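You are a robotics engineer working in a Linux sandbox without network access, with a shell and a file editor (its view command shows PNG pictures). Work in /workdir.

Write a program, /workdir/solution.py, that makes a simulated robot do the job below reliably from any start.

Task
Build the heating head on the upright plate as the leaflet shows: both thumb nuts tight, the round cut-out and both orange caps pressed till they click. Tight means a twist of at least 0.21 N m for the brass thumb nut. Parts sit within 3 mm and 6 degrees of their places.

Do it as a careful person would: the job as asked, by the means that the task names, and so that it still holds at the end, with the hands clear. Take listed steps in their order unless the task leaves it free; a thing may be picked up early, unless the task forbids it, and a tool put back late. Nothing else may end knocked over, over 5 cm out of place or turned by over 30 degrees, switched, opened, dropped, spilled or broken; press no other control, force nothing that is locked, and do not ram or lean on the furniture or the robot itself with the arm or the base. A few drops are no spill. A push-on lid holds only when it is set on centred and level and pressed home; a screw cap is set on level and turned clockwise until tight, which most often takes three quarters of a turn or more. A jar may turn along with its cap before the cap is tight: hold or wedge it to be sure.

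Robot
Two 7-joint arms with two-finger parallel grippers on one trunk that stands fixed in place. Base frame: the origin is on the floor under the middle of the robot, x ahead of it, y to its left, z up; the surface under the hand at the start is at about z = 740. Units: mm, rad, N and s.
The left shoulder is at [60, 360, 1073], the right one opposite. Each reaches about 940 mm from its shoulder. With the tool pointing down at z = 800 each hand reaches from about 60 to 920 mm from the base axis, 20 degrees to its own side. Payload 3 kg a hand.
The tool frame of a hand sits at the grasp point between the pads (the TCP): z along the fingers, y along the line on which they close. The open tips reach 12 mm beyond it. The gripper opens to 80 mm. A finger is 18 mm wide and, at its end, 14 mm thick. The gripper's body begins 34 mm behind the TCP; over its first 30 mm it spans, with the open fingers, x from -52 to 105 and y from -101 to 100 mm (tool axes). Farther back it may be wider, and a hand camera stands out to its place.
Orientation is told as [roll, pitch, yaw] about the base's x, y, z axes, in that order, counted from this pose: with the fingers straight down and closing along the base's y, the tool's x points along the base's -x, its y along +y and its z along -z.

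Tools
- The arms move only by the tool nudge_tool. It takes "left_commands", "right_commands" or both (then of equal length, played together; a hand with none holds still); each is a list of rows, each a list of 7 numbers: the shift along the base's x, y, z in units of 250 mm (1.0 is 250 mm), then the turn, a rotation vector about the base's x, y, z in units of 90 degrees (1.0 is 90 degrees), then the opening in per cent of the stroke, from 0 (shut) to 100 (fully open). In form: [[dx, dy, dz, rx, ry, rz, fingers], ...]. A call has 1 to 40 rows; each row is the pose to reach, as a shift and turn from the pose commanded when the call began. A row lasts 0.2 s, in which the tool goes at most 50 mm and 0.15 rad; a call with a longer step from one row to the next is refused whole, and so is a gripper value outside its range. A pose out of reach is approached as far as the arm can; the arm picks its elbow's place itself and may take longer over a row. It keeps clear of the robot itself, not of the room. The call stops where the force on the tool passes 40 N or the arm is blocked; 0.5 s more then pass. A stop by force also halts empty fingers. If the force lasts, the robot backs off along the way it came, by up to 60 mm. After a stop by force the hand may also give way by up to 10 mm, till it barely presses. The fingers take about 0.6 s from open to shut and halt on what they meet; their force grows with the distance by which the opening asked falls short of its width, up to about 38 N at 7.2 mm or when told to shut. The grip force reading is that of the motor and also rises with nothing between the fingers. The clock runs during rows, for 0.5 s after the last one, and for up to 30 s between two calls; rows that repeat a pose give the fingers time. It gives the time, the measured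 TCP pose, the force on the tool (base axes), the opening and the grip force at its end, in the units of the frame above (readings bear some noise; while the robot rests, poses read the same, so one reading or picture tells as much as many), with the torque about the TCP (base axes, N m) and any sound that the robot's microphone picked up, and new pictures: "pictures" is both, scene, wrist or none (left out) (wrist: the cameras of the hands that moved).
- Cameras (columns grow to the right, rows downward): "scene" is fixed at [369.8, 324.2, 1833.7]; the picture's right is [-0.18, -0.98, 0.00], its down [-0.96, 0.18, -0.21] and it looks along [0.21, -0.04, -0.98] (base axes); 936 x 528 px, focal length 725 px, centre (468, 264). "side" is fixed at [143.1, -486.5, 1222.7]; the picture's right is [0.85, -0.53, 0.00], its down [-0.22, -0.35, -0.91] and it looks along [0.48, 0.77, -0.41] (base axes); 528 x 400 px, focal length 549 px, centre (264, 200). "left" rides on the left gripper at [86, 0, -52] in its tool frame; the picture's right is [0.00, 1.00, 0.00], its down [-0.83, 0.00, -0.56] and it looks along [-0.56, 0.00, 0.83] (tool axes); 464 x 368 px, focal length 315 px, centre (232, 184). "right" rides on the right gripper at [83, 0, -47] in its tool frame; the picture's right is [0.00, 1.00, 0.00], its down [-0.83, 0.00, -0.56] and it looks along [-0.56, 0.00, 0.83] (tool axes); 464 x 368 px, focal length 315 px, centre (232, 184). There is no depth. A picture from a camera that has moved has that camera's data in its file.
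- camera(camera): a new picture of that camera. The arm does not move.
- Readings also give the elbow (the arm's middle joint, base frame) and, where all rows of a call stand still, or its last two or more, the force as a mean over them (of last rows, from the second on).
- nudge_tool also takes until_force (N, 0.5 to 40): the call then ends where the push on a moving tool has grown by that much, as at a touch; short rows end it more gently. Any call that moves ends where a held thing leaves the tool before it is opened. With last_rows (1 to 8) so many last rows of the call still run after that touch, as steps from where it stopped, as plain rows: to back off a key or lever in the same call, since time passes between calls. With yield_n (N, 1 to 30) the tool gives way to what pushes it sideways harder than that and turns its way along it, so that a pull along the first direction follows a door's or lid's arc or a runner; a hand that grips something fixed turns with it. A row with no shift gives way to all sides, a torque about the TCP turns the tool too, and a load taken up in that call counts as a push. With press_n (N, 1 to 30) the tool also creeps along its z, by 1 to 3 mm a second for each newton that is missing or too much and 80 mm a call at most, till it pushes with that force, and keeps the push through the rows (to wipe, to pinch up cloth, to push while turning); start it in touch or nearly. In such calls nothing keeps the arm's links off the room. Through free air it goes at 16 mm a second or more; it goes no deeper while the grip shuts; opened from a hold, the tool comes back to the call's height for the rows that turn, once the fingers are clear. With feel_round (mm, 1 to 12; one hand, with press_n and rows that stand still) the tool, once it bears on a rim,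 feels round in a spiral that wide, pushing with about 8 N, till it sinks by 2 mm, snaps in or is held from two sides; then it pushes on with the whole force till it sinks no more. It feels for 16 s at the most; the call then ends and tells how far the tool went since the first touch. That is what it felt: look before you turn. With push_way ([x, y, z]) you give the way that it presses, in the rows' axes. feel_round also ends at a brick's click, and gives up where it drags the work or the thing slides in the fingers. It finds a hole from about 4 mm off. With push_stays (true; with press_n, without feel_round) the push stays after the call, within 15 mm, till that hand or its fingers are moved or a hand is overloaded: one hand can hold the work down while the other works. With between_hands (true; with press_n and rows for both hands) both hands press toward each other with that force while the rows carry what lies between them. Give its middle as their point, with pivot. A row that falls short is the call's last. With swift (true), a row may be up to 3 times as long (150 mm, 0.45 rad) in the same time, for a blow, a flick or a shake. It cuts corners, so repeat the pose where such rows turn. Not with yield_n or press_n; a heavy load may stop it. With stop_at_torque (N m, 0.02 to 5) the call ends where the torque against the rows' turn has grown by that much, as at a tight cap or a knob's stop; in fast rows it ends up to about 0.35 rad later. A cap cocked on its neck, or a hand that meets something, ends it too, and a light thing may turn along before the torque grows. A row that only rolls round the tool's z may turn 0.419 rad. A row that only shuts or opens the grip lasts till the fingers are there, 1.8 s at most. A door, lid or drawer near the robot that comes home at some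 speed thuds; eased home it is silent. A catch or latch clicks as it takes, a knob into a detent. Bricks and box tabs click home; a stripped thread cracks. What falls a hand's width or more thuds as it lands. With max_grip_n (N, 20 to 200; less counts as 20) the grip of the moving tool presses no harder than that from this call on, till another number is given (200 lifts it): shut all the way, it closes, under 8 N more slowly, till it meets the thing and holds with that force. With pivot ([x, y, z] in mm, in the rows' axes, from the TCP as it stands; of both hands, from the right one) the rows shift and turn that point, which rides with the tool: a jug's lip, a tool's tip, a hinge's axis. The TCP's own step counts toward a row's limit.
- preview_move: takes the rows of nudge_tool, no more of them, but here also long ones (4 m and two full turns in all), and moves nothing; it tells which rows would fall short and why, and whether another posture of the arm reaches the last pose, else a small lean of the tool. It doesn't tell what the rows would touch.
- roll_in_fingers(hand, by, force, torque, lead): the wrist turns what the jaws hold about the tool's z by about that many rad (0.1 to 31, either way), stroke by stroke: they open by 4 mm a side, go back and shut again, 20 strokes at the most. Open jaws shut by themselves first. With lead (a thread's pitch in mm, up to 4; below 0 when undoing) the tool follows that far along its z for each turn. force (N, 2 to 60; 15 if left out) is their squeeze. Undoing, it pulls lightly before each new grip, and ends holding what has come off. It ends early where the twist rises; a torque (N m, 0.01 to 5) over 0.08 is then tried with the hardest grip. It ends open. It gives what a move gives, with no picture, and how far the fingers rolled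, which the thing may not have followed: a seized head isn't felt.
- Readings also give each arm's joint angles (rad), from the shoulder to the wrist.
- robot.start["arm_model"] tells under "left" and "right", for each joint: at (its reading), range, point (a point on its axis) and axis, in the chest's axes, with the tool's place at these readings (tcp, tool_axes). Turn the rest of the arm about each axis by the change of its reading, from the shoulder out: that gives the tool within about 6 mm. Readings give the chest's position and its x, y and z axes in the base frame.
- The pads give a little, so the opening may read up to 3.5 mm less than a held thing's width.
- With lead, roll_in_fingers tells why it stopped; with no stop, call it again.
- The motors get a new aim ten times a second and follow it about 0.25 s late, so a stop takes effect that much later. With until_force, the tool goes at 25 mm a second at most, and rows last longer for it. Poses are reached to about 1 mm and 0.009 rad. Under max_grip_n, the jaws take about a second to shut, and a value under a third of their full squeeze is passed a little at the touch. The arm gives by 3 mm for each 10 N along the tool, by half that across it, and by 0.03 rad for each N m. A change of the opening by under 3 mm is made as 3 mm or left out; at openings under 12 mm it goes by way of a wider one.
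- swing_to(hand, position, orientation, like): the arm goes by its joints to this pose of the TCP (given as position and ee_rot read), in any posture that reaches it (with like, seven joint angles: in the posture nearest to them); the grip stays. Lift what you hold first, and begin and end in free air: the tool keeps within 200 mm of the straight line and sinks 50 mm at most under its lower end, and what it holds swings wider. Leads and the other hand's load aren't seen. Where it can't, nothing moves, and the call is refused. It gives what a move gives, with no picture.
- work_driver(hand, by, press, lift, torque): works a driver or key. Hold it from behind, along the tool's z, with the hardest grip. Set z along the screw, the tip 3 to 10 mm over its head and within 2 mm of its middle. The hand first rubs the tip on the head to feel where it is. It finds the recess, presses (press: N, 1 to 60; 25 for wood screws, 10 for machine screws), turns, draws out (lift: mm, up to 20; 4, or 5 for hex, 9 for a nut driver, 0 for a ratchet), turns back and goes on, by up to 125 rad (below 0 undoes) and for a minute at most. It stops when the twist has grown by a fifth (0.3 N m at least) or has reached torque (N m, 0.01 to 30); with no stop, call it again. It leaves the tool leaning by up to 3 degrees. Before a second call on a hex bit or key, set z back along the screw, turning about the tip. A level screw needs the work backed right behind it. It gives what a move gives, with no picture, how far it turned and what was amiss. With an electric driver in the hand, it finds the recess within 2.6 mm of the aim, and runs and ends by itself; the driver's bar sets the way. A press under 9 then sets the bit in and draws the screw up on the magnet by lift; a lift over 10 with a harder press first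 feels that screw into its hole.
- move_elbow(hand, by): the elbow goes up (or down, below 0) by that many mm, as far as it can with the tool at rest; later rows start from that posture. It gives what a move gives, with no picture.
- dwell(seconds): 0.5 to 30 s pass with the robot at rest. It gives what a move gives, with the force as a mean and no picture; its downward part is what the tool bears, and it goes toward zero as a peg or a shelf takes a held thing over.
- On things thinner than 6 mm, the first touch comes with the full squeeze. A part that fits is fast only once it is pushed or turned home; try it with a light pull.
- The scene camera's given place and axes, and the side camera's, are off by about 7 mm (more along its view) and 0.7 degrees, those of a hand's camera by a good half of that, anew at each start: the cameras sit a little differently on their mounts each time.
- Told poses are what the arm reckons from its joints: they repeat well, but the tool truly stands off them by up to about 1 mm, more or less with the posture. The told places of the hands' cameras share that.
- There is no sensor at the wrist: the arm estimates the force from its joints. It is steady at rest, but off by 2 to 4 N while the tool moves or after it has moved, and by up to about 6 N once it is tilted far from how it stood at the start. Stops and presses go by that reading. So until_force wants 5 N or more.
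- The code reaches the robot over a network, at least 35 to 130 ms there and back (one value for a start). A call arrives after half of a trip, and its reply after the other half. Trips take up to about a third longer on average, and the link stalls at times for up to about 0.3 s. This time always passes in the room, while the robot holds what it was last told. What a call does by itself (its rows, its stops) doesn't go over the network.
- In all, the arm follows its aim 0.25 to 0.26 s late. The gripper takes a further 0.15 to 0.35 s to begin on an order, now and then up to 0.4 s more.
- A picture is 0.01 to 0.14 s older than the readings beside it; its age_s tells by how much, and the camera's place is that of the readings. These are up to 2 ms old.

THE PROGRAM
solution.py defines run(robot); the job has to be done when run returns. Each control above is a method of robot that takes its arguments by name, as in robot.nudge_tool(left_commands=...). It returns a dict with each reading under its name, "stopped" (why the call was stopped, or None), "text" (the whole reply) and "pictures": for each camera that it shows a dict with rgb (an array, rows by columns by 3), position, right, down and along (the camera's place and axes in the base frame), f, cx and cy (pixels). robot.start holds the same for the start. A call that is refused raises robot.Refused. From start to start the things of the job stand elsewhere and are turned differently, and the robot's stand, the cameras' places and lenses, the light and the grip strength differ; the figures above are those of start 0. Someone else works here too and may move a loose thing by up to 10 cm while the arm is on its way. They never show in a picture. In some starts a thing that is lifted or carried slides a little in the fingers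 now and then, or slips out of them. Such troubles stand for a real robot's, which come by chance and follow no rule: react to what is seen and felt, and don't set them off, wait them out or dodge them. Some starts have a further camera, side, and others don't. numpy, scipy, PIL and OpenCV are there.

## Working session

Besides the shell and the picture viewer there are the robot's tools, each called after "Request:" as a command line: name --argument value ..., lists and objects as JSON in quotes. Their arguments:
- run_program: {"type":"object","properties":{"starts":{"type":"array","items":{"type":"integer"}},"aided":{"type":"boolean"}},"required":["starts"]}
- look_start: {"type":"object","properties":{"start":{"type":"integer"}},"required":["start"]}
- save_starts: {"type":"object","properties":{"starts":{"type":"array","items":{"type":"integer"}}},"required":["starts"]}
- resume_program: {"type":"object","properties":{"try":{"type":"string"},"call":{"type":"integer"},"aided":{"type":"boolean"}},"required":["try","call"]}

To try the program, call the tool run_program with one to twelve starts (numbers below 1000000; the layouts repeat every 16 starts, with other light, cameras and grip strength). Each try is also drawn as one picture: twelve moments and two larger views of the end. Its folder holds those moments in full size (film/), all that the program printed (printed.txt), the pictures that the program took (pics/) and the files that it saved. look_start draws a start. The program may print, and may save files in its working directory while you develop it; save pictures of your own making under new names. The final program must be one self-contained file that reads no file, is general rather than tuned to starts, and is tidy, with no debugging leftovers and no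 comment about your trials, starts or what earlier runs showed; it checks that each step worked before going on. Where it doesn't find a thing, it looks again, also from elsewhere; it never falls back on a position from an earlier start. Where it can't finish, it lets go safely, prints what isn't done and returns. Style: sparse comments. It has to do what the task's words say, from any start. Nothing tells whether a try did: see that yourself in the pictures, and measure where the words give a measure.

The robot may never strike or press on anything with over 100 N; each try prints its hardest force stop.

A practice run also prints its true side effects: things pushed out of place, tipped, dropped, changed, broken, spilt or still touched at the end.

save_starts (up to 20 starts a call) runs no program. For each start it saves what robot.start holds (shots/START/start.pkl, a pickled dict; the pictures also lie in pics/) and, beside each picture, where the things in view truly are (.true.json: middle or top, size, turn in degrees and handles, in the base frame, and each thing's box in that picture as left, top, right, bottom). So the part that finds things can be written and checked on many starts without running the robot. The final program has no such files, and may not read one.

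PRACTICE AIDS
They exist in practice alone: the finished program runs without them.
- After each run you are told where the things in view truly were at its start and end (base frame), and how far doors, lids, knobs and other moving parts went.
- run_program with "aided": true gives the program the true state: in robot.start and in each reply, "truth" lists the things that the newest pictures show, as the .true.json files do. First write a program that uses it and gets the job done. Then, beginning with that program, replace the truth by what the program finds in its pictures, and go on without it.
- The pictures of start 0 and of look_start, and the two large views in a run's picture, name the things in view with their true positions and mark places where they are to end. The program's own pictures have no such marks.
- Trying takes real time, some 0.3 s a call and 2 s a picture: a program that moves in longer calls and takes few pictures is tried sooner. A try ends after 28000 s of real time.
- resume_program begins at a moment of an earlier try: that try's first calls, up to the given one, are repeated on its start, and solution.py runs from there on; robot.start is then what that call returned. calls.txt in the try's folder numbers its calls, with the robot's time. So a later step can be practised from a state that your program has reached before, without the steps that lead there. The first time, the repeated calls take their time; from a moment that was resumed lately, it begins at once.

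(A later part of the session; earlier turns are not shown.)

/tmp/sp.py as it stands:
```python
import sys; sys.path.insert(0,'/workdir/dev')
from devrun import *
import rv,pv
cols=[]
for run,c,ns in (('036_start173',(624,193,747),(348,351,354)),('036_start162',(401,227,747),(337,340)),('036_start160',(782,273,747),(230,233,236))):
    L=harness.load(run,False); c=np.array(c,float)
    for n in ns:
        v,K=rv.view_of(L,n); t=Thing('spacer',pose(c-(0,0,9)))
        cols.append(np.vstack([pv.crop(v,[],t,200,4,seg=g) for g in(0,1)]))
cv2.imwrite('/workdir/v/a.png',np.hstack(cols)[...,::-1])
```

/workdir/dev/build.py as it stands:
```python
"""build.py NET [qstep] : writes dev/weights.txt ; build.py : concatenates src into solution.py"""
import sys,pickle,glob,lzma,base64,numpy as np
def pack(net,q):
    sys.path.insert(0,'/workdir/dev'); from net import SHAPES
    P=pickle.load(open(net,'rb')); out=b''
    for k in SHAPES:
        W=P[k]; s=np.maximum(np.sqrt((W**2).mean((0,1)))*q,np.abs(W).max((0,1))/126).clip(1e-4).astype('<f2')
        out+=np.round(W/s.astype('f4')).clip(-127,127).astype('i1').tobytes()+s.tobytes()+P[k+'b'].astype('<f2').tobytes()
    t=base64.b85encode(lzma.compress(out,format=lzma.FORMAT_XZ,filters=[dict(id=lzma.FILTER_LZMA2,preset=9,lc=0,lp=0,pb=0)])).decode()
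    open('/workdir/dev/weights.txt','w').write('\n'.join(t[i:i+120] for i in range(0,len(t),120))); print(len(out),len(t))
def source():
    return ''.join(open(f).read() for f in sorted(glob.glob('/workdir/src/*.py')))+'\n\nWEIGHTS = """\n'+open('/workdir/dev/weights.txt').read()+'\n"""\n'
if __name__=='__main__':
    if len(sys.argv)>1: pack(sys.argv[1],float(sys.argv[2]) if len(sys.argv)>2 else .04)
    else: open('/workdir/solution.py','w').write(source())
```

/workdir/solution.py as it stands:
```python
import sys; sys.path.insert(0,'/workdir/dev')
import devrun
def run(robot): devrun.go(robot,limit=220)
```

Request:
run_program --starts '[192,194,196,197,201,203,206]' --aided true

```text
start 192: the program ran to its end; ended at 2006 s after 977 calls; force stops 0; side effects: none; picture: runs/038_start192/film.png
truly, at the start (base frame, mm): hairpin heating element middle [632.0, 525.0, 804.0], turned -90.0 degrees; brass heat sensor middle [522.0, 412.0, 763.0], turned 21.0 degrees; red thermal link middle [477.0, 520.0, 758.0], turned 118.0 degrees; blue ceramic bead middle [684.0, 158.0, 746.0], turned -140.0 degrees; steel spacer middle [758.0, 261.0, 749.0], turned -62.0 degrees; white ceramic bush middle [574.0, 503.0, 775.0], turned -90.0 degrees; blue ceramic bead middle [655.0, -138.0, 746.0], turned -8.0 degrees; steel spacer middle [642.0, 156.0, 757.0], turned 92.0 degrees; white ceramic bush middle [574.0, 463.0, 775.0], turned -90.0 degrees; steel heat shield middle [722.0, 548.0, 746.0], turned -91.0 degrees; brown insulating pad middle [571.0, 252.0, 745.0], turned 95.0 degrees; black flange middle [744.0, 29.0, 746.0], turned 40.0 degrees; yellow earth tag middle [605.0, 83.0, 753.0], turned -102.0 degrees; steel washer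 middle [632.0, 38.0, 749.0], turned -94.0 degrees; brass thumb nut middle [507.0, -9.0, 747.0], turned -165.0 degrees; orange terminal cap middle [714.0, 417.0, 746.0], turned -75.0 degrees
truly, at the end (base frame, mm): hairpin heating element middle [655.0, 300.0, 852.0], turned -90.0 degrees; brass heat sensor middle [655.0, 263.0, 847.0], turned 8.0 degrees; red thermal link middle [655.0, 336.0, 850.0], turned 65.0 degrees; blue ceramic bead middle [655.0, 320.0, 862.0], turned -145.0 degrees; steel spacer middle [655.0, 244.0, 863.0], turned -25.0 degrees; white ceramic bush middle [656.0, 282.0, 895.0], turned -155.0 degrees; blue ceramic bead middle [655.0, 282.0, 863.0], turned 1.0 degrees; steel spacer middle [655.0, 356.0, 863.0], turned 153.0 degrees; white ceramic bush middle [656.0, 320.0, 895.0], turned -67.0 degrees; steel heat shield middle [654.0, 301.0, 868.0], turned -90.0 degrees; brown insulating pad middle [654.0, 299.0, 879.0], turned 90.0 degrees; black flange middle [655.0, 300.0, 890.0], turned 90.0 degrees; yellow earth tag middle [640.0, 355.0, 899.0], turned -87.0 degrees; steel washer middle [654.0, 243.0, 895.0], turned -67.0 degrees; brass thumb nut middle [655.0, 356.0, 903.0], turned 99.0 degrees; orange terminal cap middle [656.0, 283.0, 914.0], turned 144.0 degrees
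END calls 977 t 2006.0 cpu 258 271:the spacer slipped out of the fingers | 383:the fingers met something on their way to the pad | 395:the fingers met something on their way to the pad | 431:the pad slipped out of the fingers

start 194: the program ran to its end; ended at 1780 s after 845 calls; force stops 0; side effects: none; picture: runs/038_start194/film.png
truly, at the start (base frame, mm): hairpin heating element middle [582.0, 475.0, 804.0], turned -90.0 degrees; brass heat sensor middle [630.0, 479.0, 763.0], turned 5.0 degrees; red thermal link middle [486.0, 393.0, 758.0], turned 67.0 degrees; blue ceramic bead middle [692.0, -35.0, 746.0], turned 1.0 degrees; steel spacer middle [529.0, -97.0, 749.0], turned 133.0 degrees; white ceramic bush middle [524.0, 453.0, 775.0], turned -90.0 degrees; blue ceramic bead middle [646.0, -45.0, 746.0], turned -78.0 degrees; steel spacer middle [488.0, 181.0, 749.0], turned -10.0 degrees; white ceramic bush middle [524.0, 413.0, 775.0], turned -90.0 degrees; steel heat shield middle [707.0, 436.0, 746.0], turned -93.0 degrees; brown insulating pad middle [416.0, 268.0, 745.0], turned 7.0 degrees; black flange middle [687.0, 66.0, 746.0], turned 58.0 degrees; yellow earth tag middle [559.0, 36.0, 753.0], turned -80.0 degrees; steel washer middle [536.0, 79.0, 749.0], turned -73.0 degrees; brass thumb nut middle [783.0, -2.0, 747.0], turned 125.0 degrees; orange terminal cap middle [445.0, 433.0, 746.0], turned -98.0 degrees
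truly, at the end (base frame, mm): hairpin heating element middle [605.0, 250.0, 852.0], turned -90.0 degrees; brass heat sensor middle [605.0, 213.0, 847.0], turned -135.0 degrees; red thermal link middle [605.0, 287.0, 850.0], turned -98.0 degrees; blue ceramic bead middle [604.0, 269.0, 863.0], turned 38.0 degrees; steel spacer middle [604.0, 305.0, 863.0], turned -105.0 degrees; white ceramic bush middle [606.0, 230.0, 895.0], turned 159.0 degrees; blue ceramic bead middle [605.0, 231.0, 863.0], turned -68.0 degrees; steel spacer middle [605.0, 193.0, 863.0], turned -132.0 degrees; white ceramic bush middle [606.0, 268.0, 895.0], turned -111.0 degrees; steel heat shield middle [605.0, 249.0, 868.0], turned 90.0 degrees; brown insulating pad middle [604.0, 249.0, 879.0], turned -90.0 degrees; black flange middle [605.0, 250.0, 890.0], turned 90.0 degrees; yellow earth tag middle [589.0, 305.0, 899.0], turned -88.0 degrees; steel washer middle [605.0, 193.0, 895.0], turned -71.0 degrees; brass thumb nut middle [605.0, 194.0, 903.0], turned 166.0 degrees; orange terminal cap middle [605.0, 269.0, 914.0], turned 45.0 degrees
END calls 845 t 1780.3 cpu 204 772:the cap is no longer where it was

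start 196: the program ran to its end; ended at 2013 s after 976 calls; force stops 1, the hardest at 40 N; side effects: none; picture: runs/038_start196/film.png
truly, at the start (base frame, mm): hairpin heating element middle [582.0, 525.0, 804.0], turned -90.0 degrees; brass heat sensor middle [477.0, 755.0, 763.0], turned 52.0 degrees; red thermal link middle [524.0, 262.0, 758.0], turned -90.0 degrees; blue ceramic bead middle [500.0, 323.0, 746.0], turned 123.0 degrees; steel spacer middle [683.0, 60.0, 749.0], turned -179.0 degrees; white ceramic bush middle [524.0, 503.0, 775.0], turned -90.0 degrees; blue ceramic bead middle [690.0, 336.0, 746.0], turned -135.0 degrees; steel spacer middle [457.0, -87.0, 749.0], turned 89.0 degrees; white ceramic bush middle [524.0, 463.0, 775.0], turned -90.0 degrees; steel heat shield middle [377.0, 278.0, 746.0], turned -179.0 degrees; brown insulating pad middle [370.0, 514.0, 745.0], turned -95.0 degrees; black flange middle [702.0, 169.0, 746.0], turned 40.0 degrees; yellow earth tag middle [559.0, 97.0, 753.0], turned -97.0 degrees; steel washer middle [565.0, 22.0, 749.0], turned -93.0 degrees; brass thumb nut middle [468.0, 167.0, 747.0], turned -68.0 degrees; orange terminal cap middle [469.0, 378.0, 746.0], turned 164.0 degrees
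truly, at the end (base frame, mm): hairpin heating element middle [605.0, 299.0, 852.0], turned -90.0 degrees; brass heat sensor middle [605.0, 263.0, 847.0], turned -52.0 degrees; red thermal link middle [605.0, 337.0, 850.0], turned -37.0 degrees; blue ceramic bead middle [604.0, 280.0, 862.0], turned 94.0 degrees; steel spacer middle [605.0, 355.0, 863.0], turned -3.0 degrees; white ceramic bush middle [605.0, 280.0, 895.0], turned -75.0 degrees; blue ceramic bead middle [604.0, 319.0, 862.0], turned -113.0 degrees; steel spacer middle [605.0, 244.0, 863.0], turned 122.0 degrees; white ceramic bush middle [605.0, 318.0, 895.0], turned -178.0 degrees; steel heat shield middle [605.0, 300.0, 868.0], turned -90.0 degrees; brown insulating pad middle [605.0, 299.0, 879.0], turned -90.0 degrees; black flange middle [605.0, 299.0, 890.0], turned 90.0 degrees; yellow earth tag middle [590.0, 355.0, 899.0], turned -89.0 degrees; steel washer middle [605.0, 244.0, 895.0], turned -74.0 degrees; brass thumb nut middle [605.0, 356.0, 903.0], turned -5.0 degrees; orange terminal cap middle [605.0, 318.0, 914.0], turned 12.0 degrees
END calls 976 t 2012.5 cpu 239 465:the washer slipped out of the fingers | 494:the washer slipped out of the fingers

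start 197: the program ran to its end; ended at 1744 s after 838 calls; force stops 0; side effects: none; picture: runs/038_start197/film.png
truly, at the start (base frame, mm): hairpin heating element middle [682.0, 525.0, 804.0], turned -90.0 degrees; brass heat sensor middle [515.0, 445.0, 763.0], turned 83.0 degrees; red thermal link middle [767.0, 310.0, 758.0], turned 75.0 degrees; blue ceramic bead middle [827.0, 265.0, 746.0], turned -171.0 degrees; steel spacer middle [619.0, 306.0, 749.0], turned 116.0 degrees; white ceramic bush middle [624.0, 503.0, 775.0], turned -90.0 degrees; blue ceramic bead middle [529.0, 261.0, 746.0], turned 32.0 degrees; steel spacer middle [575.0, -28.0, 749.0], turned 169.0 degrees; white ceramic bush middle [624.0, 463.0, 775.0], turned -90.0 degrees; steel heat shield middle [760.0, 563.0, 746.0], turned 99.0 degrees; brown insulating pad middle [525.0, 162.0, 745.0], turned 114.0 degrees; black flange middle [818.0, 99.0, 746.0], turned 114.0 degrees; yellow earth tag middle [654.0, 113.0, 758.0], turned -85.0 degrees; steel washer middle [665.0, 77.0, 749.0], turned -109.0 degrees; brass thumb nut middle [731.0, -45.0, 747.0], turned 37.0 degrees; orange terminal cap middle [609.0, 651.0, 746.0], turned -67.0 degrees
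truly, at the end (base frame, mm): hairpin heating element middle [705.0, 300.0, 852.0], turned -90.0 degrees; brass heat sensor middle [706.0, 263.0, 847.0], turned 11.0 degrees; blue ceramic bead middle [704.0, 318.0, 862.0], turned -164.0 degrees; steel spacer middle [705.0, 356.0, 863.0], turned 179.0 degrees; white ceramic bush middle [706.0, 280.0, 895.0], turned -109.0 degrees; blue ceramic bead middle [705.0, 280.0, 862.0], turned 35.0 degrees; steel spacer middle [706.0, 244.0, 863.0], turned 40.0 degrees; white ceramic bush middle [705.0, 318.0, 895.0], turned 98.0 degrees; steel heat shield middle [705.0, 300.0, 868.0], turned 90.0 degrees; brown insulating pad middle [706.0, 300.0, 879.0], turned 90.0 degrees; black flange middle [706.0, 300.0, 890.0], turned 90.0 degrees; yellow earth tag middle [690.0, 356.0, 899.0], turned -89.0 degrees; steel washer middle [706.0, 244.0, 895.0], turned -113.0 degrees; brass thumb nut middle [705.0, 244.0, 903.0], turned -34.0 degrees; orange terminal cap middle [705.0, 281.0, 914.0], turned -122.0 degrees; brass thumb nut middle [705.0, 356.0, 903.0], turned -138.0 degrees
END calls 838 t 1744.4 cpu 221

start 201: the program ran to its end; ended at 1936 s after 876 calls; force stops 0; side effects: none; picture: runs/038_start201/film.png
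truly, at the start (base frame, mm): hairpin heating element middle [582.0, 575.0, 804.0], turned -90.0 degrees; brass heat sensor middle [640.0, 601.0, 763.0], turned 21.0 degrees; red thermal link middle [450.0, 579.0, 758.0], turned 37.0 degrees; blue ceramic bead middle [543.0, 133.0, 754.0], turned 159.0 degrees; steel spacer middle [404.0, 214.0, 749.0], turned 159.0 degrees; white ceramic bush middle [524.0, 553.0, 775.0], turned -90.0 degrees; blue ceramic bead middle [449.0, 200.0, 746.0], turned 35.0 degrees; steel spacer middle [648.0, 317.0, 759.0], turned 175.0 degrees; white ceramic bush middle [524.0, 513.0, 775.0], turned -90.0 degrees; steel heat shield middle [723.0, 705.0, 746.0], turned 115.0 degrees; brown insulating pad middle [371.0, 384.0, 745.0], turned 173.0 degrees; black flange middle [693.0, 31.0, 746.0], turned -161.0 degrees; yellow earth tag middle [550.0, 174.0, 761.0], turned -84.0 degrees; steel washer middle [583.0, 104.0, 749.0], turned -107.0 degrees; brass thumb nut middle [474.0, 308.0, 747.0], turned 74.0 degrees; orange terminal cap middle [379.0, 510.0, 746.0], turned -12.0 degrees
truly, at the end (base frame, mm): hairpin heating element middle [605.0, 350.0, 852.0], turned -90.0 degrees; brass heat sensor middle [605.0, 313.0, 847.0], turned -106.0 degrees; red thermal link middle [605.0, 386.0, 850.0], turned 22.0 degrees; blue ceramic bead middle [605.0, 330.0, 862.0], turned -179.0 degrees; steel spacer middle [605.0, 405.0, 863.0], turned -130.0 degrees; white ceramic bush middle [606.0, 330.0, 895.0], turned 174.0 degrees; blue ceramic bead middle [606.0, 369.0, 863.0], turned 48.0 degrees; steel spacer middle [605.0, 294.0, 863.0], turned -180.0 degrees; white ceramic bush middle [606.0, 368.0, 895.0], turned -94.0 degrees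; steel heat shield middle [605.0, 349.0, 868.0], turned 90.0 degrees; brown insulating pad middle [605.0, 349.0, 879.0], turned -90.0 degrees; black flange middle [605.0, 350.0, 890.0], turned -90.0 degrees; yellow earth tag middle [590.0, 406.0, 899.0], turned -90.0 degrees; steel washer middle [605.0, 294.0, 895.0], turned -152.0 degrees; brass thumb nut middle [605.0, 406.0, 903.0], turned -137.0 degrees; orange terminal cap middle [606.0, 330.0, 913.0], turned 75.0 degrees
END calls 876 t 1936.0 cpu 218 324:the pad is no longer where it was

start 203: the program ran to its end; ended at 1782 s after 844 calls; force stops 0; side effects: none; picture: runs/038_start203/film.png
truly, at the start (base frame, mm): hairpin heating element middle [582.0, 625.0, 804.0], turned -90.0 degrees; brass heat sensor middle [536.0, 499.0, 763.0], turned -68.0 degrees; red thermal link middle [509.0, 826.0, 758.0], turned -103.0 degrees; blue ceramic bead middle [389.0, 237.0, 746.0], turned -171.0 degrees; steel spacer middle [727.0, 402.0, 749.0], turned 133.0 degrees; white ceramic bush middle [524.0, 603.0, 775.0], turned -90.0 degrees; blue ceramic bead middle [505.0, 316.0, 746.0], turned -171.0 degrees; steel spacer middle [689.0, 118.0, 749.0], turned 76.0 degrees; white ceramic bush middle [524.0, 563.0, 775.0], turned -90.0 degrees; steel heat shield middle [722.0, 561.0, 746.0], turned -88.0 degrees; brown insulating pad middle [432.0, 400.0, 745.0], turned 153.0 degrees; black flange middle [693.0, 269.0, 746.0], turned -114.0 degrees; yellow earth tag middle [571.0, 211.0, 753.0], turned -86.0 degrees; steel washer middle [549.0, 171.0, 749.0], turned -114.0 degrees; brass thumb nut middle [360.0, 309.0, 747.0], turned -145.0 degrees; orange terminal cap middle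 [466.0, 610.0, 746.0], turned -51.0 degrees
truly, at the end (base frame, mm): hairpin heating element middle [605.0, 400.0, 852.0], turned -90.0 degrees; brass heat sensor middle [605.0, 363.0, 847.0], turned -117.0 degrees; red thermal link middle [605.0, 436.0, 850.0], turned -156.0 degrees; blue ceramic bead middle [604.0, 381.0, 862.0], turned -176.0 degrees; steel spacer middle [605.0, 344.0, 863.0], turned 26.0 degrees; white ceramic bush middle [605.0, 380.0, 895.0], turned -118.0 degrees; blue ceramic bead middle [604.0, 419.0, 863.0], turned -153.0 degrees; steel spacer middle [604.0, 455.0, 863.0], turned -149.0 degrees; white ceramic bush middle [605.0, 418.0, 895.0], turned -113.0 degrees; steel heat shield middle [605.0, 399.0, 868.0], turned -90.0 degrees; brown insulating pad middle [605.0, 399.0, 879.0], turned 90.0 degrees; black flange middle [604.0, 399.0, 890.0], turned -90.0 degrees; yellow earth tag middle [590.0, 455.0, 899.0], turned -90.0 degrees; steel washer middle [606.0, 344.0, 895.0], turned -120.0 degrees; brass thumb nut middle [605.0, 344.0, 903.0], turned 0.0 degrees; orange terminal cap middle [605.0, 380.0, 914.0], turned 97.0 degrees
END calls 844 t 1782.2 cpu 213 574:the cutout is no longer where it was

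start 206: the program ran to its end; ended at 2067 s after 980 calls; force stops 0; side effects: none; picture: runs/038_start206/film.png
truly, at the start (base frame, mm): hairpin heating element middle [632.0, 575.0, 804.0], turned -90.0 degrees; brass heat sensor middle [545.0, 738.0, 763.0], turned 118.0 degrees; red thermal link middle [499.0, 416.0, 758.0], turned -90.0 degrees; blue ceramic bead middle [802.0, 101.0, 746.0], turned -40.0 degrees; steel spacer middle [541.0, 331.0, 749.0], turned 3.0 degrees; white ceramic bush middle [574.0, 553.0, 775.0], turned -90.0 degrees; blue ceramic bead middle [558.0, 254.0, 746.0], turned 159.0 degrees; steel spacer middle [358.0, 299.0, 749.0], turned 168.0 degrees; white ceramic bush middle [574.0, 513.0, 775.0], turned -90.0 degrees; steel heat shield middle [730.0, 552.0, 746.0], turned -94.0 degrees; brown insulating pad middle [450.0, 397.0, 745.0], turned 115.0 degrees; black flange middle [714.0, 103.0, 746.0], turned -119.0 degrees; yellow earth tag middle [600.0, 143.0, 753.0], turned -59.0 degrees; steel washer middle [631.0, 87.0, 749.0], turned -115.0 degrees; brass thumb nut middle [476.0, 224.0, 747.0], turned -92.0 degrees; orange terminal cap middle [713.0, 652.0, 746.0], turned 28.0 degrees
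truly, at the end (base frame, mm): hairpin heating element middle [655.0, 349.0, 852.0], turned -90.0 degrees; brass heat sensor middle [655.0, 312.0, 847.0], turned 1.0 degrees; red thermal link middle [655.0, 386.0, 850.0], turned -10.0 degrees; blue ceramic bead middle [655.0, 330.0, 863.0], turned -15.0 degrees; steel spacer middle [655.0, 405.0, 863.0], turned 66.0 degrees; white ceramic bush middle [655.0, 368.0, 895.0], turned -55.0 degrees; blue ceramic bead middle [655.0, 368.0, 862.0], turned 152.0 degrees; steel spacer middle [655.0, 294.0, 863.0], turned 85.0 degrees; white ceramic bush middle [654.0, 330.0, 895.0], turned -82.0 degrees; steel heat shield middle [655.0, 350.0, 868.0], turned -90.0 degrees; brown insulating pad middle [655.0, 350.0, 879.0], turned 90.0 degrees; black flange middle [655.0, 350.0, 890.0], turned -91.0 degrees; yellow earth tag middle [641.0, 406.0, 899.0], turned -91.0 degrees; brass thumb nut middle [655.0, 294.0, 903.0], turned -139.0 degrees; orange terminal cap middle [655.0, 330.0, 914.0], turned 64.0 degrees; brass thumb nut middle [655.0, 406.0, 903.0], turned -166.0 degrees
END calls 980 t 2067.1 cpu 264 273:the spacer slipped out of the fingers | 489:the tag slipped out of the fingers
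```

```bash
cd /workdir; tail -3 dev/n7.log; for r in runs/038_*; do echo $r leant $(grep -c leant $r/calls.log) rolls $(grep -c roll_in $r/calls.log) tight $(grep -c "rose to the torque" $r/calls.log) snaps $(grep -c snap $r/calls.log) thud $(grep -c -i thud $r/calls.log) crack $(grep -c -i crack $r/calls.log) setdown $(grep -c "SET DOWN" $r/calls.log) drag $(grep -c DRAG $r/calls.log); done; ls runs/038_start192; grep -E "STEP|SETBACK|seize|SET DOWN|DRAG|FAILED" runs/038_start192/calls.log | cut -c1-170 | sed -n 14,45p
```

```text
0.67 step 29026 syn/real [[0.183, 0.0849], [0.0977, 0.0565]]
0.83 step 39874 syn/real [[0.1486, 0.0722], [0.0874, 0.0528]]
end 49233 [[0.1353, 0.0671], [0.0742, 0.0504]]
runs/038_start192 leant 0 rolls 37 tight 4 snaps 3 thud 0 crack 0 setdown 8 drag 0
runs/038_start194 leant 0 rolls 37 tight 4 snaps 3 thud 0 crack 0 setdown 6 drag 0
runs/038_start196 leant 0 rolls 37 tight 4 snaps 3 thud 1 crack 0 setdown 8 drag 0
runs/038_start197 leant 0 rolls 36 tight 4 snaps 3 thud 0 crack 0 setdown 7 drag 0
runs/038_start201 leant 0 rolls 36 tight 4 snaps 3 thud 0 crack 0 setdown 7 drag 0
runs/038_start203 leant 0 rolls 36 tight 4 snaps 3 thud 0 crack 0 setdown 6 drag 0
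runs/038_start206 leant 0 rolls 37 tight 4 snaps 3 thud 0 crack 0 setdown 8 drag 0
calls.log
calls.txt
film
film.png
log.pk
pics
printed.txt
solution.py
# seize spacer:0.82[758.5 259.9 747.9] [-165, 26, -14] open 26 cost 16.2 firm True corr [0.2, 0.13, 0.06]
# SET DOWN spacer:0.59[-5.6  0.2 17. ]t26 True
# SETBACK move the spacer slipped out of the fingers
# seize spacer:0.83[485.4 259.7 747. ] [-122, 10, 0] open 26 cost 0.3 firm True corr [-0.13, 0.18, 0.12]
# === STEP 7 shield call 316 cpu 108 mem 269
# seize cap:0.74[661.3 460.7 745.9]t91 [1, 34, 2] open 31 cost 15.5 firm False corr [-0.26, 0.05, -0.31]
# SET DOWN cap:0.63[ 1.3 -0.3 13.3]t87 False
# seize shield:0.92[722.  546.3 745.7] [-91, -10, 0] open 63 cost 6.2 firm True corr [0.34, 0.15, -0.4]
# === STEP 8 pad call 372 cpu 136 mem 269
# seize pad:0.93[571.  251.8 744.6] [-95, 4, 1] open 48 cost 12.8 firm True corr [0.07, 0.16, -0.39]
# SETBACK seize the fingers met something on their way to the pad
# seize pad:0.93[571.  251.8 744.9] [-97, -3, -3] open 51 cost 16.5 firm True corr [0.02, 0.07, -0.07]
# SETBACK seize the fingers met something on their way to the pad
# seize pad:0.93[570.8 251.8 745. ] [-93, 40, 0] open 54 cost 20.2 firm True corr [-0.15, 0.16, -0.02]
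# SET DOWN pad:0.92[39.4 -0.2 50.3]t40 True
# seize pad:0.93[440.3  94.2 744.6] [-90, 0, 0] open 54 cost 0.3 firm True corr [0.05, 0.09, -0.36]
# SETBACK move the pad slipped out of the fingers
# seize pad:0.86[551.2 189.7 750.5]t4 [-95, 0, 0] open 54 cost 0.5 firm True corr [-0.03, 0.13, -0.15]
# === STEP 9 flange call 460 cpu 160 mem 269
# seize flange:0.85[744.2  27.8 745.6] [-140, 0, 0] open 60 cost 0.4 firm True corr [-0.08, 0.03, -0.68]
# === STEP 10 tag call 485 cpu 167 mem 269
# seize tag:0.87[605.1  81.5 752.5] [168, 0, 0] open 26 cost 0.0 firm True corr [0.08, -0.12, -0.46]
# === STEP 11 washer call 510 cpu 174 mem 269
# seize washer:0.80[631.7  36.7 748.6] [-102, 0, 0] open 26 cost 0.0 firm True corr [-0.07, 0.01, -0.26]
# === STEP 12 nut call 535 cpu 180 mem 269
# seize nut:0.88[506.3 -10.4 745.8] [-129, 0, 0] open 38 cost 0.3 firm True corr [0.01, -0.13, -0.2]
# === STEP 13 nut call 620 cpu 186 mem 269
# seize nut:0.87[433.8 220.6 746. ] [-173, 0, 0] open 38 cost 1.3 firm True corr [0.17, -0.05, 0.19]
# === STEP 14 cutout call 711 cpu 194 mem 269
# seize cutout:0.80[568.4 672.7 747.5]t92 [-169, -30, 0] open 26 cost 9.3 firm True corr [-0.05, -0.24, -0.47]
# SET DOWN cutout:0.79[-0.1  0.1 11.6]t61 True
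# seize cutout:0.78[486.8 677.7 748.1] [-8, 0, 0] open 26 cost 0.5 firm True corr [-0.02, 0.02, 0.04]
```

View /workdir/runs/038_start192/film.png

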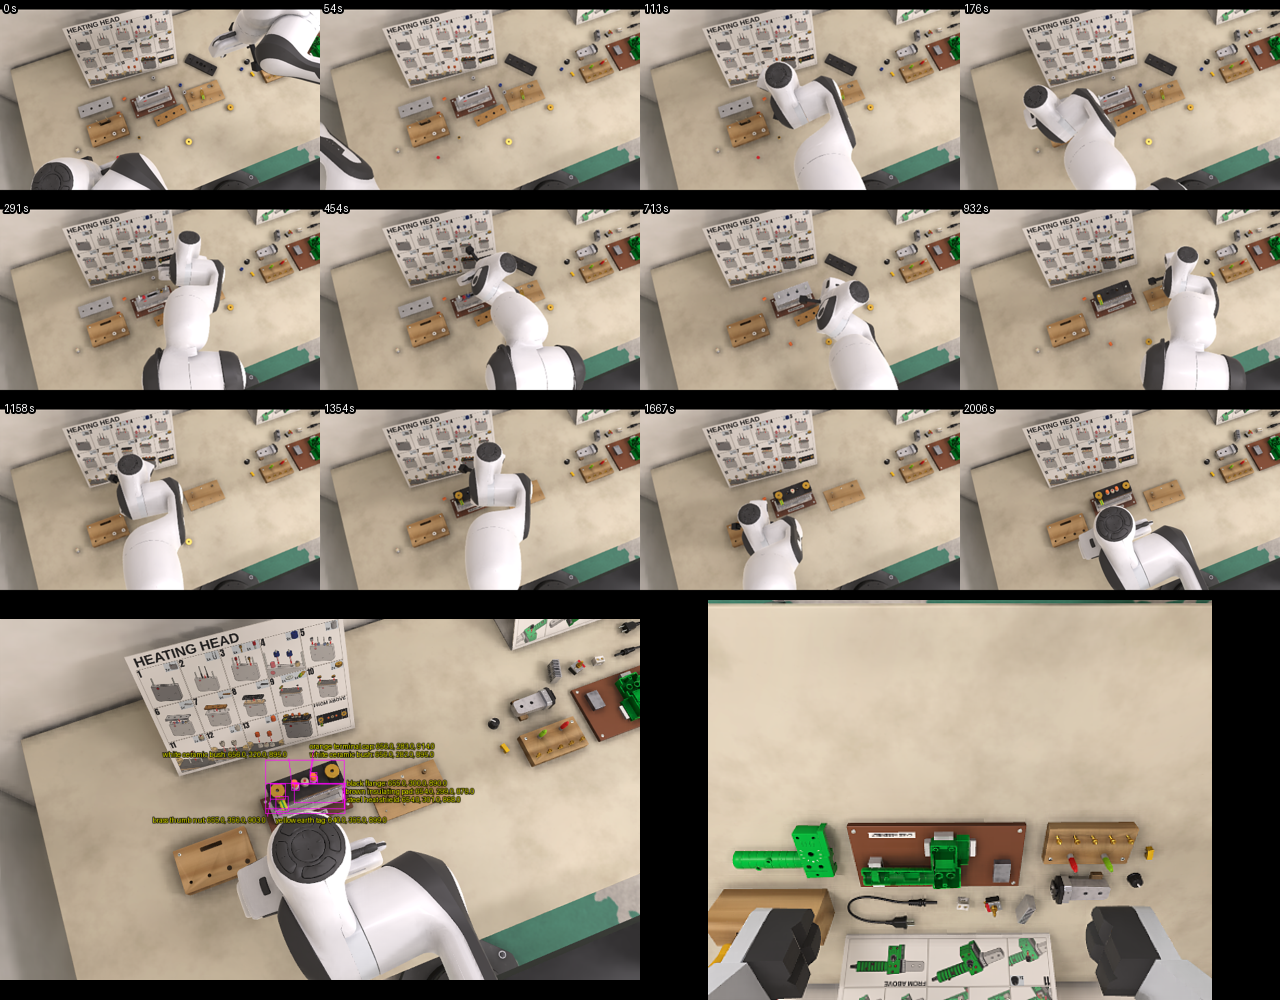

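```bash
cd /workdir/dev; W=200 ./lg 038_start192 379 398; cp weights.txt weights_n6.txt; python3 build.py n7.pkl; python3 /tmp/sp.py | tail -5
```

```text
379 13r d=(42.4 -70.3 -4.2) g=48.0  -> (576.0 195.3 872.7) F(-1.2 -1.4 -2.0) w=47.7 tz=0.00 
380 4r d=(0.0 0.1 -88.9) g=48.0  -> (576.1 196.0 783.9) F(0.0 -0.5 -2.8) w=47.7 tz=-0.01 
# seize pad:0.93[571.  251.8 744.6] [-95, 4, 1] open 48 cost 12.8 firm True corr [0.07, 0.16, -0.39]
382 1r d=(0.1 0.1 -8.4) g=48.0  -> (576.4 195.7 775.4) F(0.0 -1.7 -1.1) w=47.7 tz=-0.05 
383 9r d=(-0.0 0.0 -22.0) g=48.0 uf=6 -> (576.4 195.6 762.4) F(0.3 -3.2 -2.5) w=47.7 tz=0.01 TOUCH
# short 8.78
# SETBACK seize the fingers met something on their way to the pad
384 5r d=(0.0 0.0 45.0) g=48.0  -> (576.2 196.0 807.1) F(-0.4 -1.6 -4.1) w=47.7 tz=0.03 
385 7r d=(-20.0 28.4 71.7) g=48.0  -> (556.4 224.0 878.7) F(-0.9 -2.7 -1.8) w=47.7 tz=-0.09 
386 2r d=(0.0 0.0 0.0) g=48.0  -> (556.1 224.2 878.2) F(-0.9 -2.7 -1.4) w=47.7 tz=-0.09 
388 17r d=(-22.7 42.8 -2.3) g=48.0  -> (533.3 266.7 876.5) F(-1.1 -1.5 -1.6) w=47.7 tz=0.12 
389 2r d=(0.1 0.0 0.1) g=48.0  -> (533.6 266.9 876.1) F(-1.2 -1.8 -2.4) w=47.7 tz=0.12 
# review [387, 390] - pad:0.93[571.  251.8 744.6] + pad:0.93[571.  251.7 744.9] err[ 0.  -0.3 -0.1]
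391 14r d=(42.7 -70.6 5.8) g=51.0  -> (576.0 196.9 882.1) F(-0.4 -0.6 -1.2) w=50.7 tz=0.04 
392 4r d=(0.1 -0.2 -51.2) g=51.0  -> (576.7 196.2 831.0) F(-0.3 -1.7 -1.2) w=50.7 tz=0.04 
# seize pad:0.93[571.  251.8 744.9] [-97, -3, -3] open 51 cost 16.5 firm True corr [0.02, 0.07, -0.07]
394 2r d=(-0.0 0.1 -53.7) g=51.0  -> (576.8 196.2 777.3) F(-0.7 -1.1 -1.7) w=50.7 tz=-0.07 
395 9r d=(-0.1 0.0 -22.0) g=51.0 uf=6 -> (576.8 195.6 771.7) F(-1.4 -2.0 -0.7) w=50.7 tz=-0.05 TOUCH
# short 16.19
# SETBACK seize the fingers met something on their way to the pad
396 5r d=(0.0 0.0 55.9) g=51.0  -> (576.3 196.3 827.1) F(-4.5 -0.8 -1.2) w=50.7 tz=0.02 
397 7r d=(-20.3 28.4 51.8) g=51.0  -> (556.1 225.2 878.7) F(0.2 -1.4 -2.4) w=50.7 tz=-0.09 
398 2r d=(0.1 -0.2 0.1) g=51.0  -> (556.2 225.2 878.9) F(0.3 -1.3 -2.3) w=50.7 tz=-0.09 
111908 116050
```

View /workdir/v/a.png

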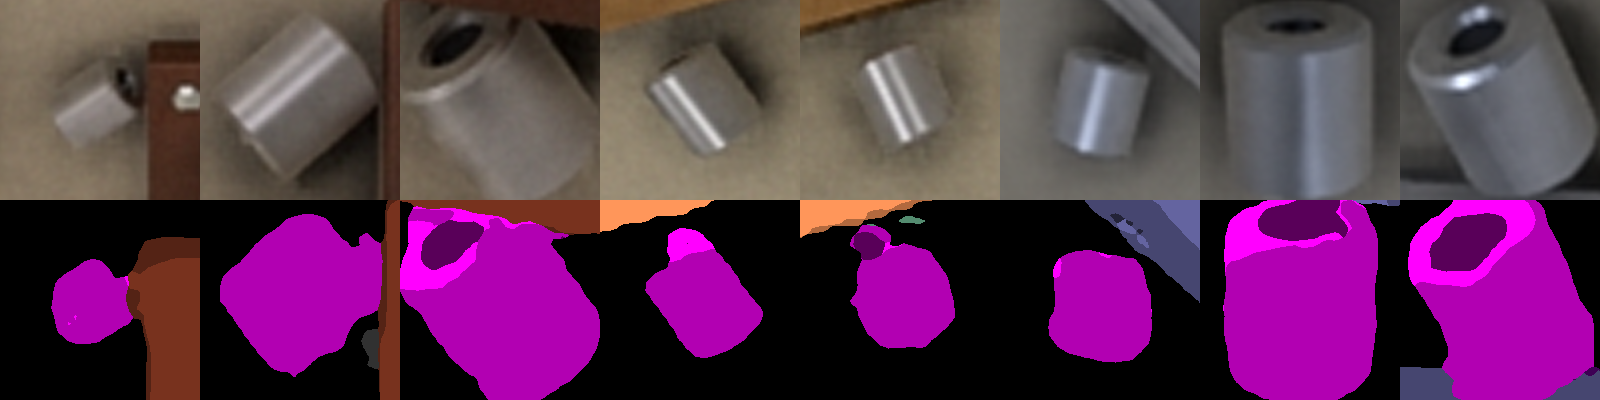

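```bash
cd /workdir/dev; ./mk "until=7,drops=('element','link','bead','spacer'),limit=200"
```

```text
(no output)
```

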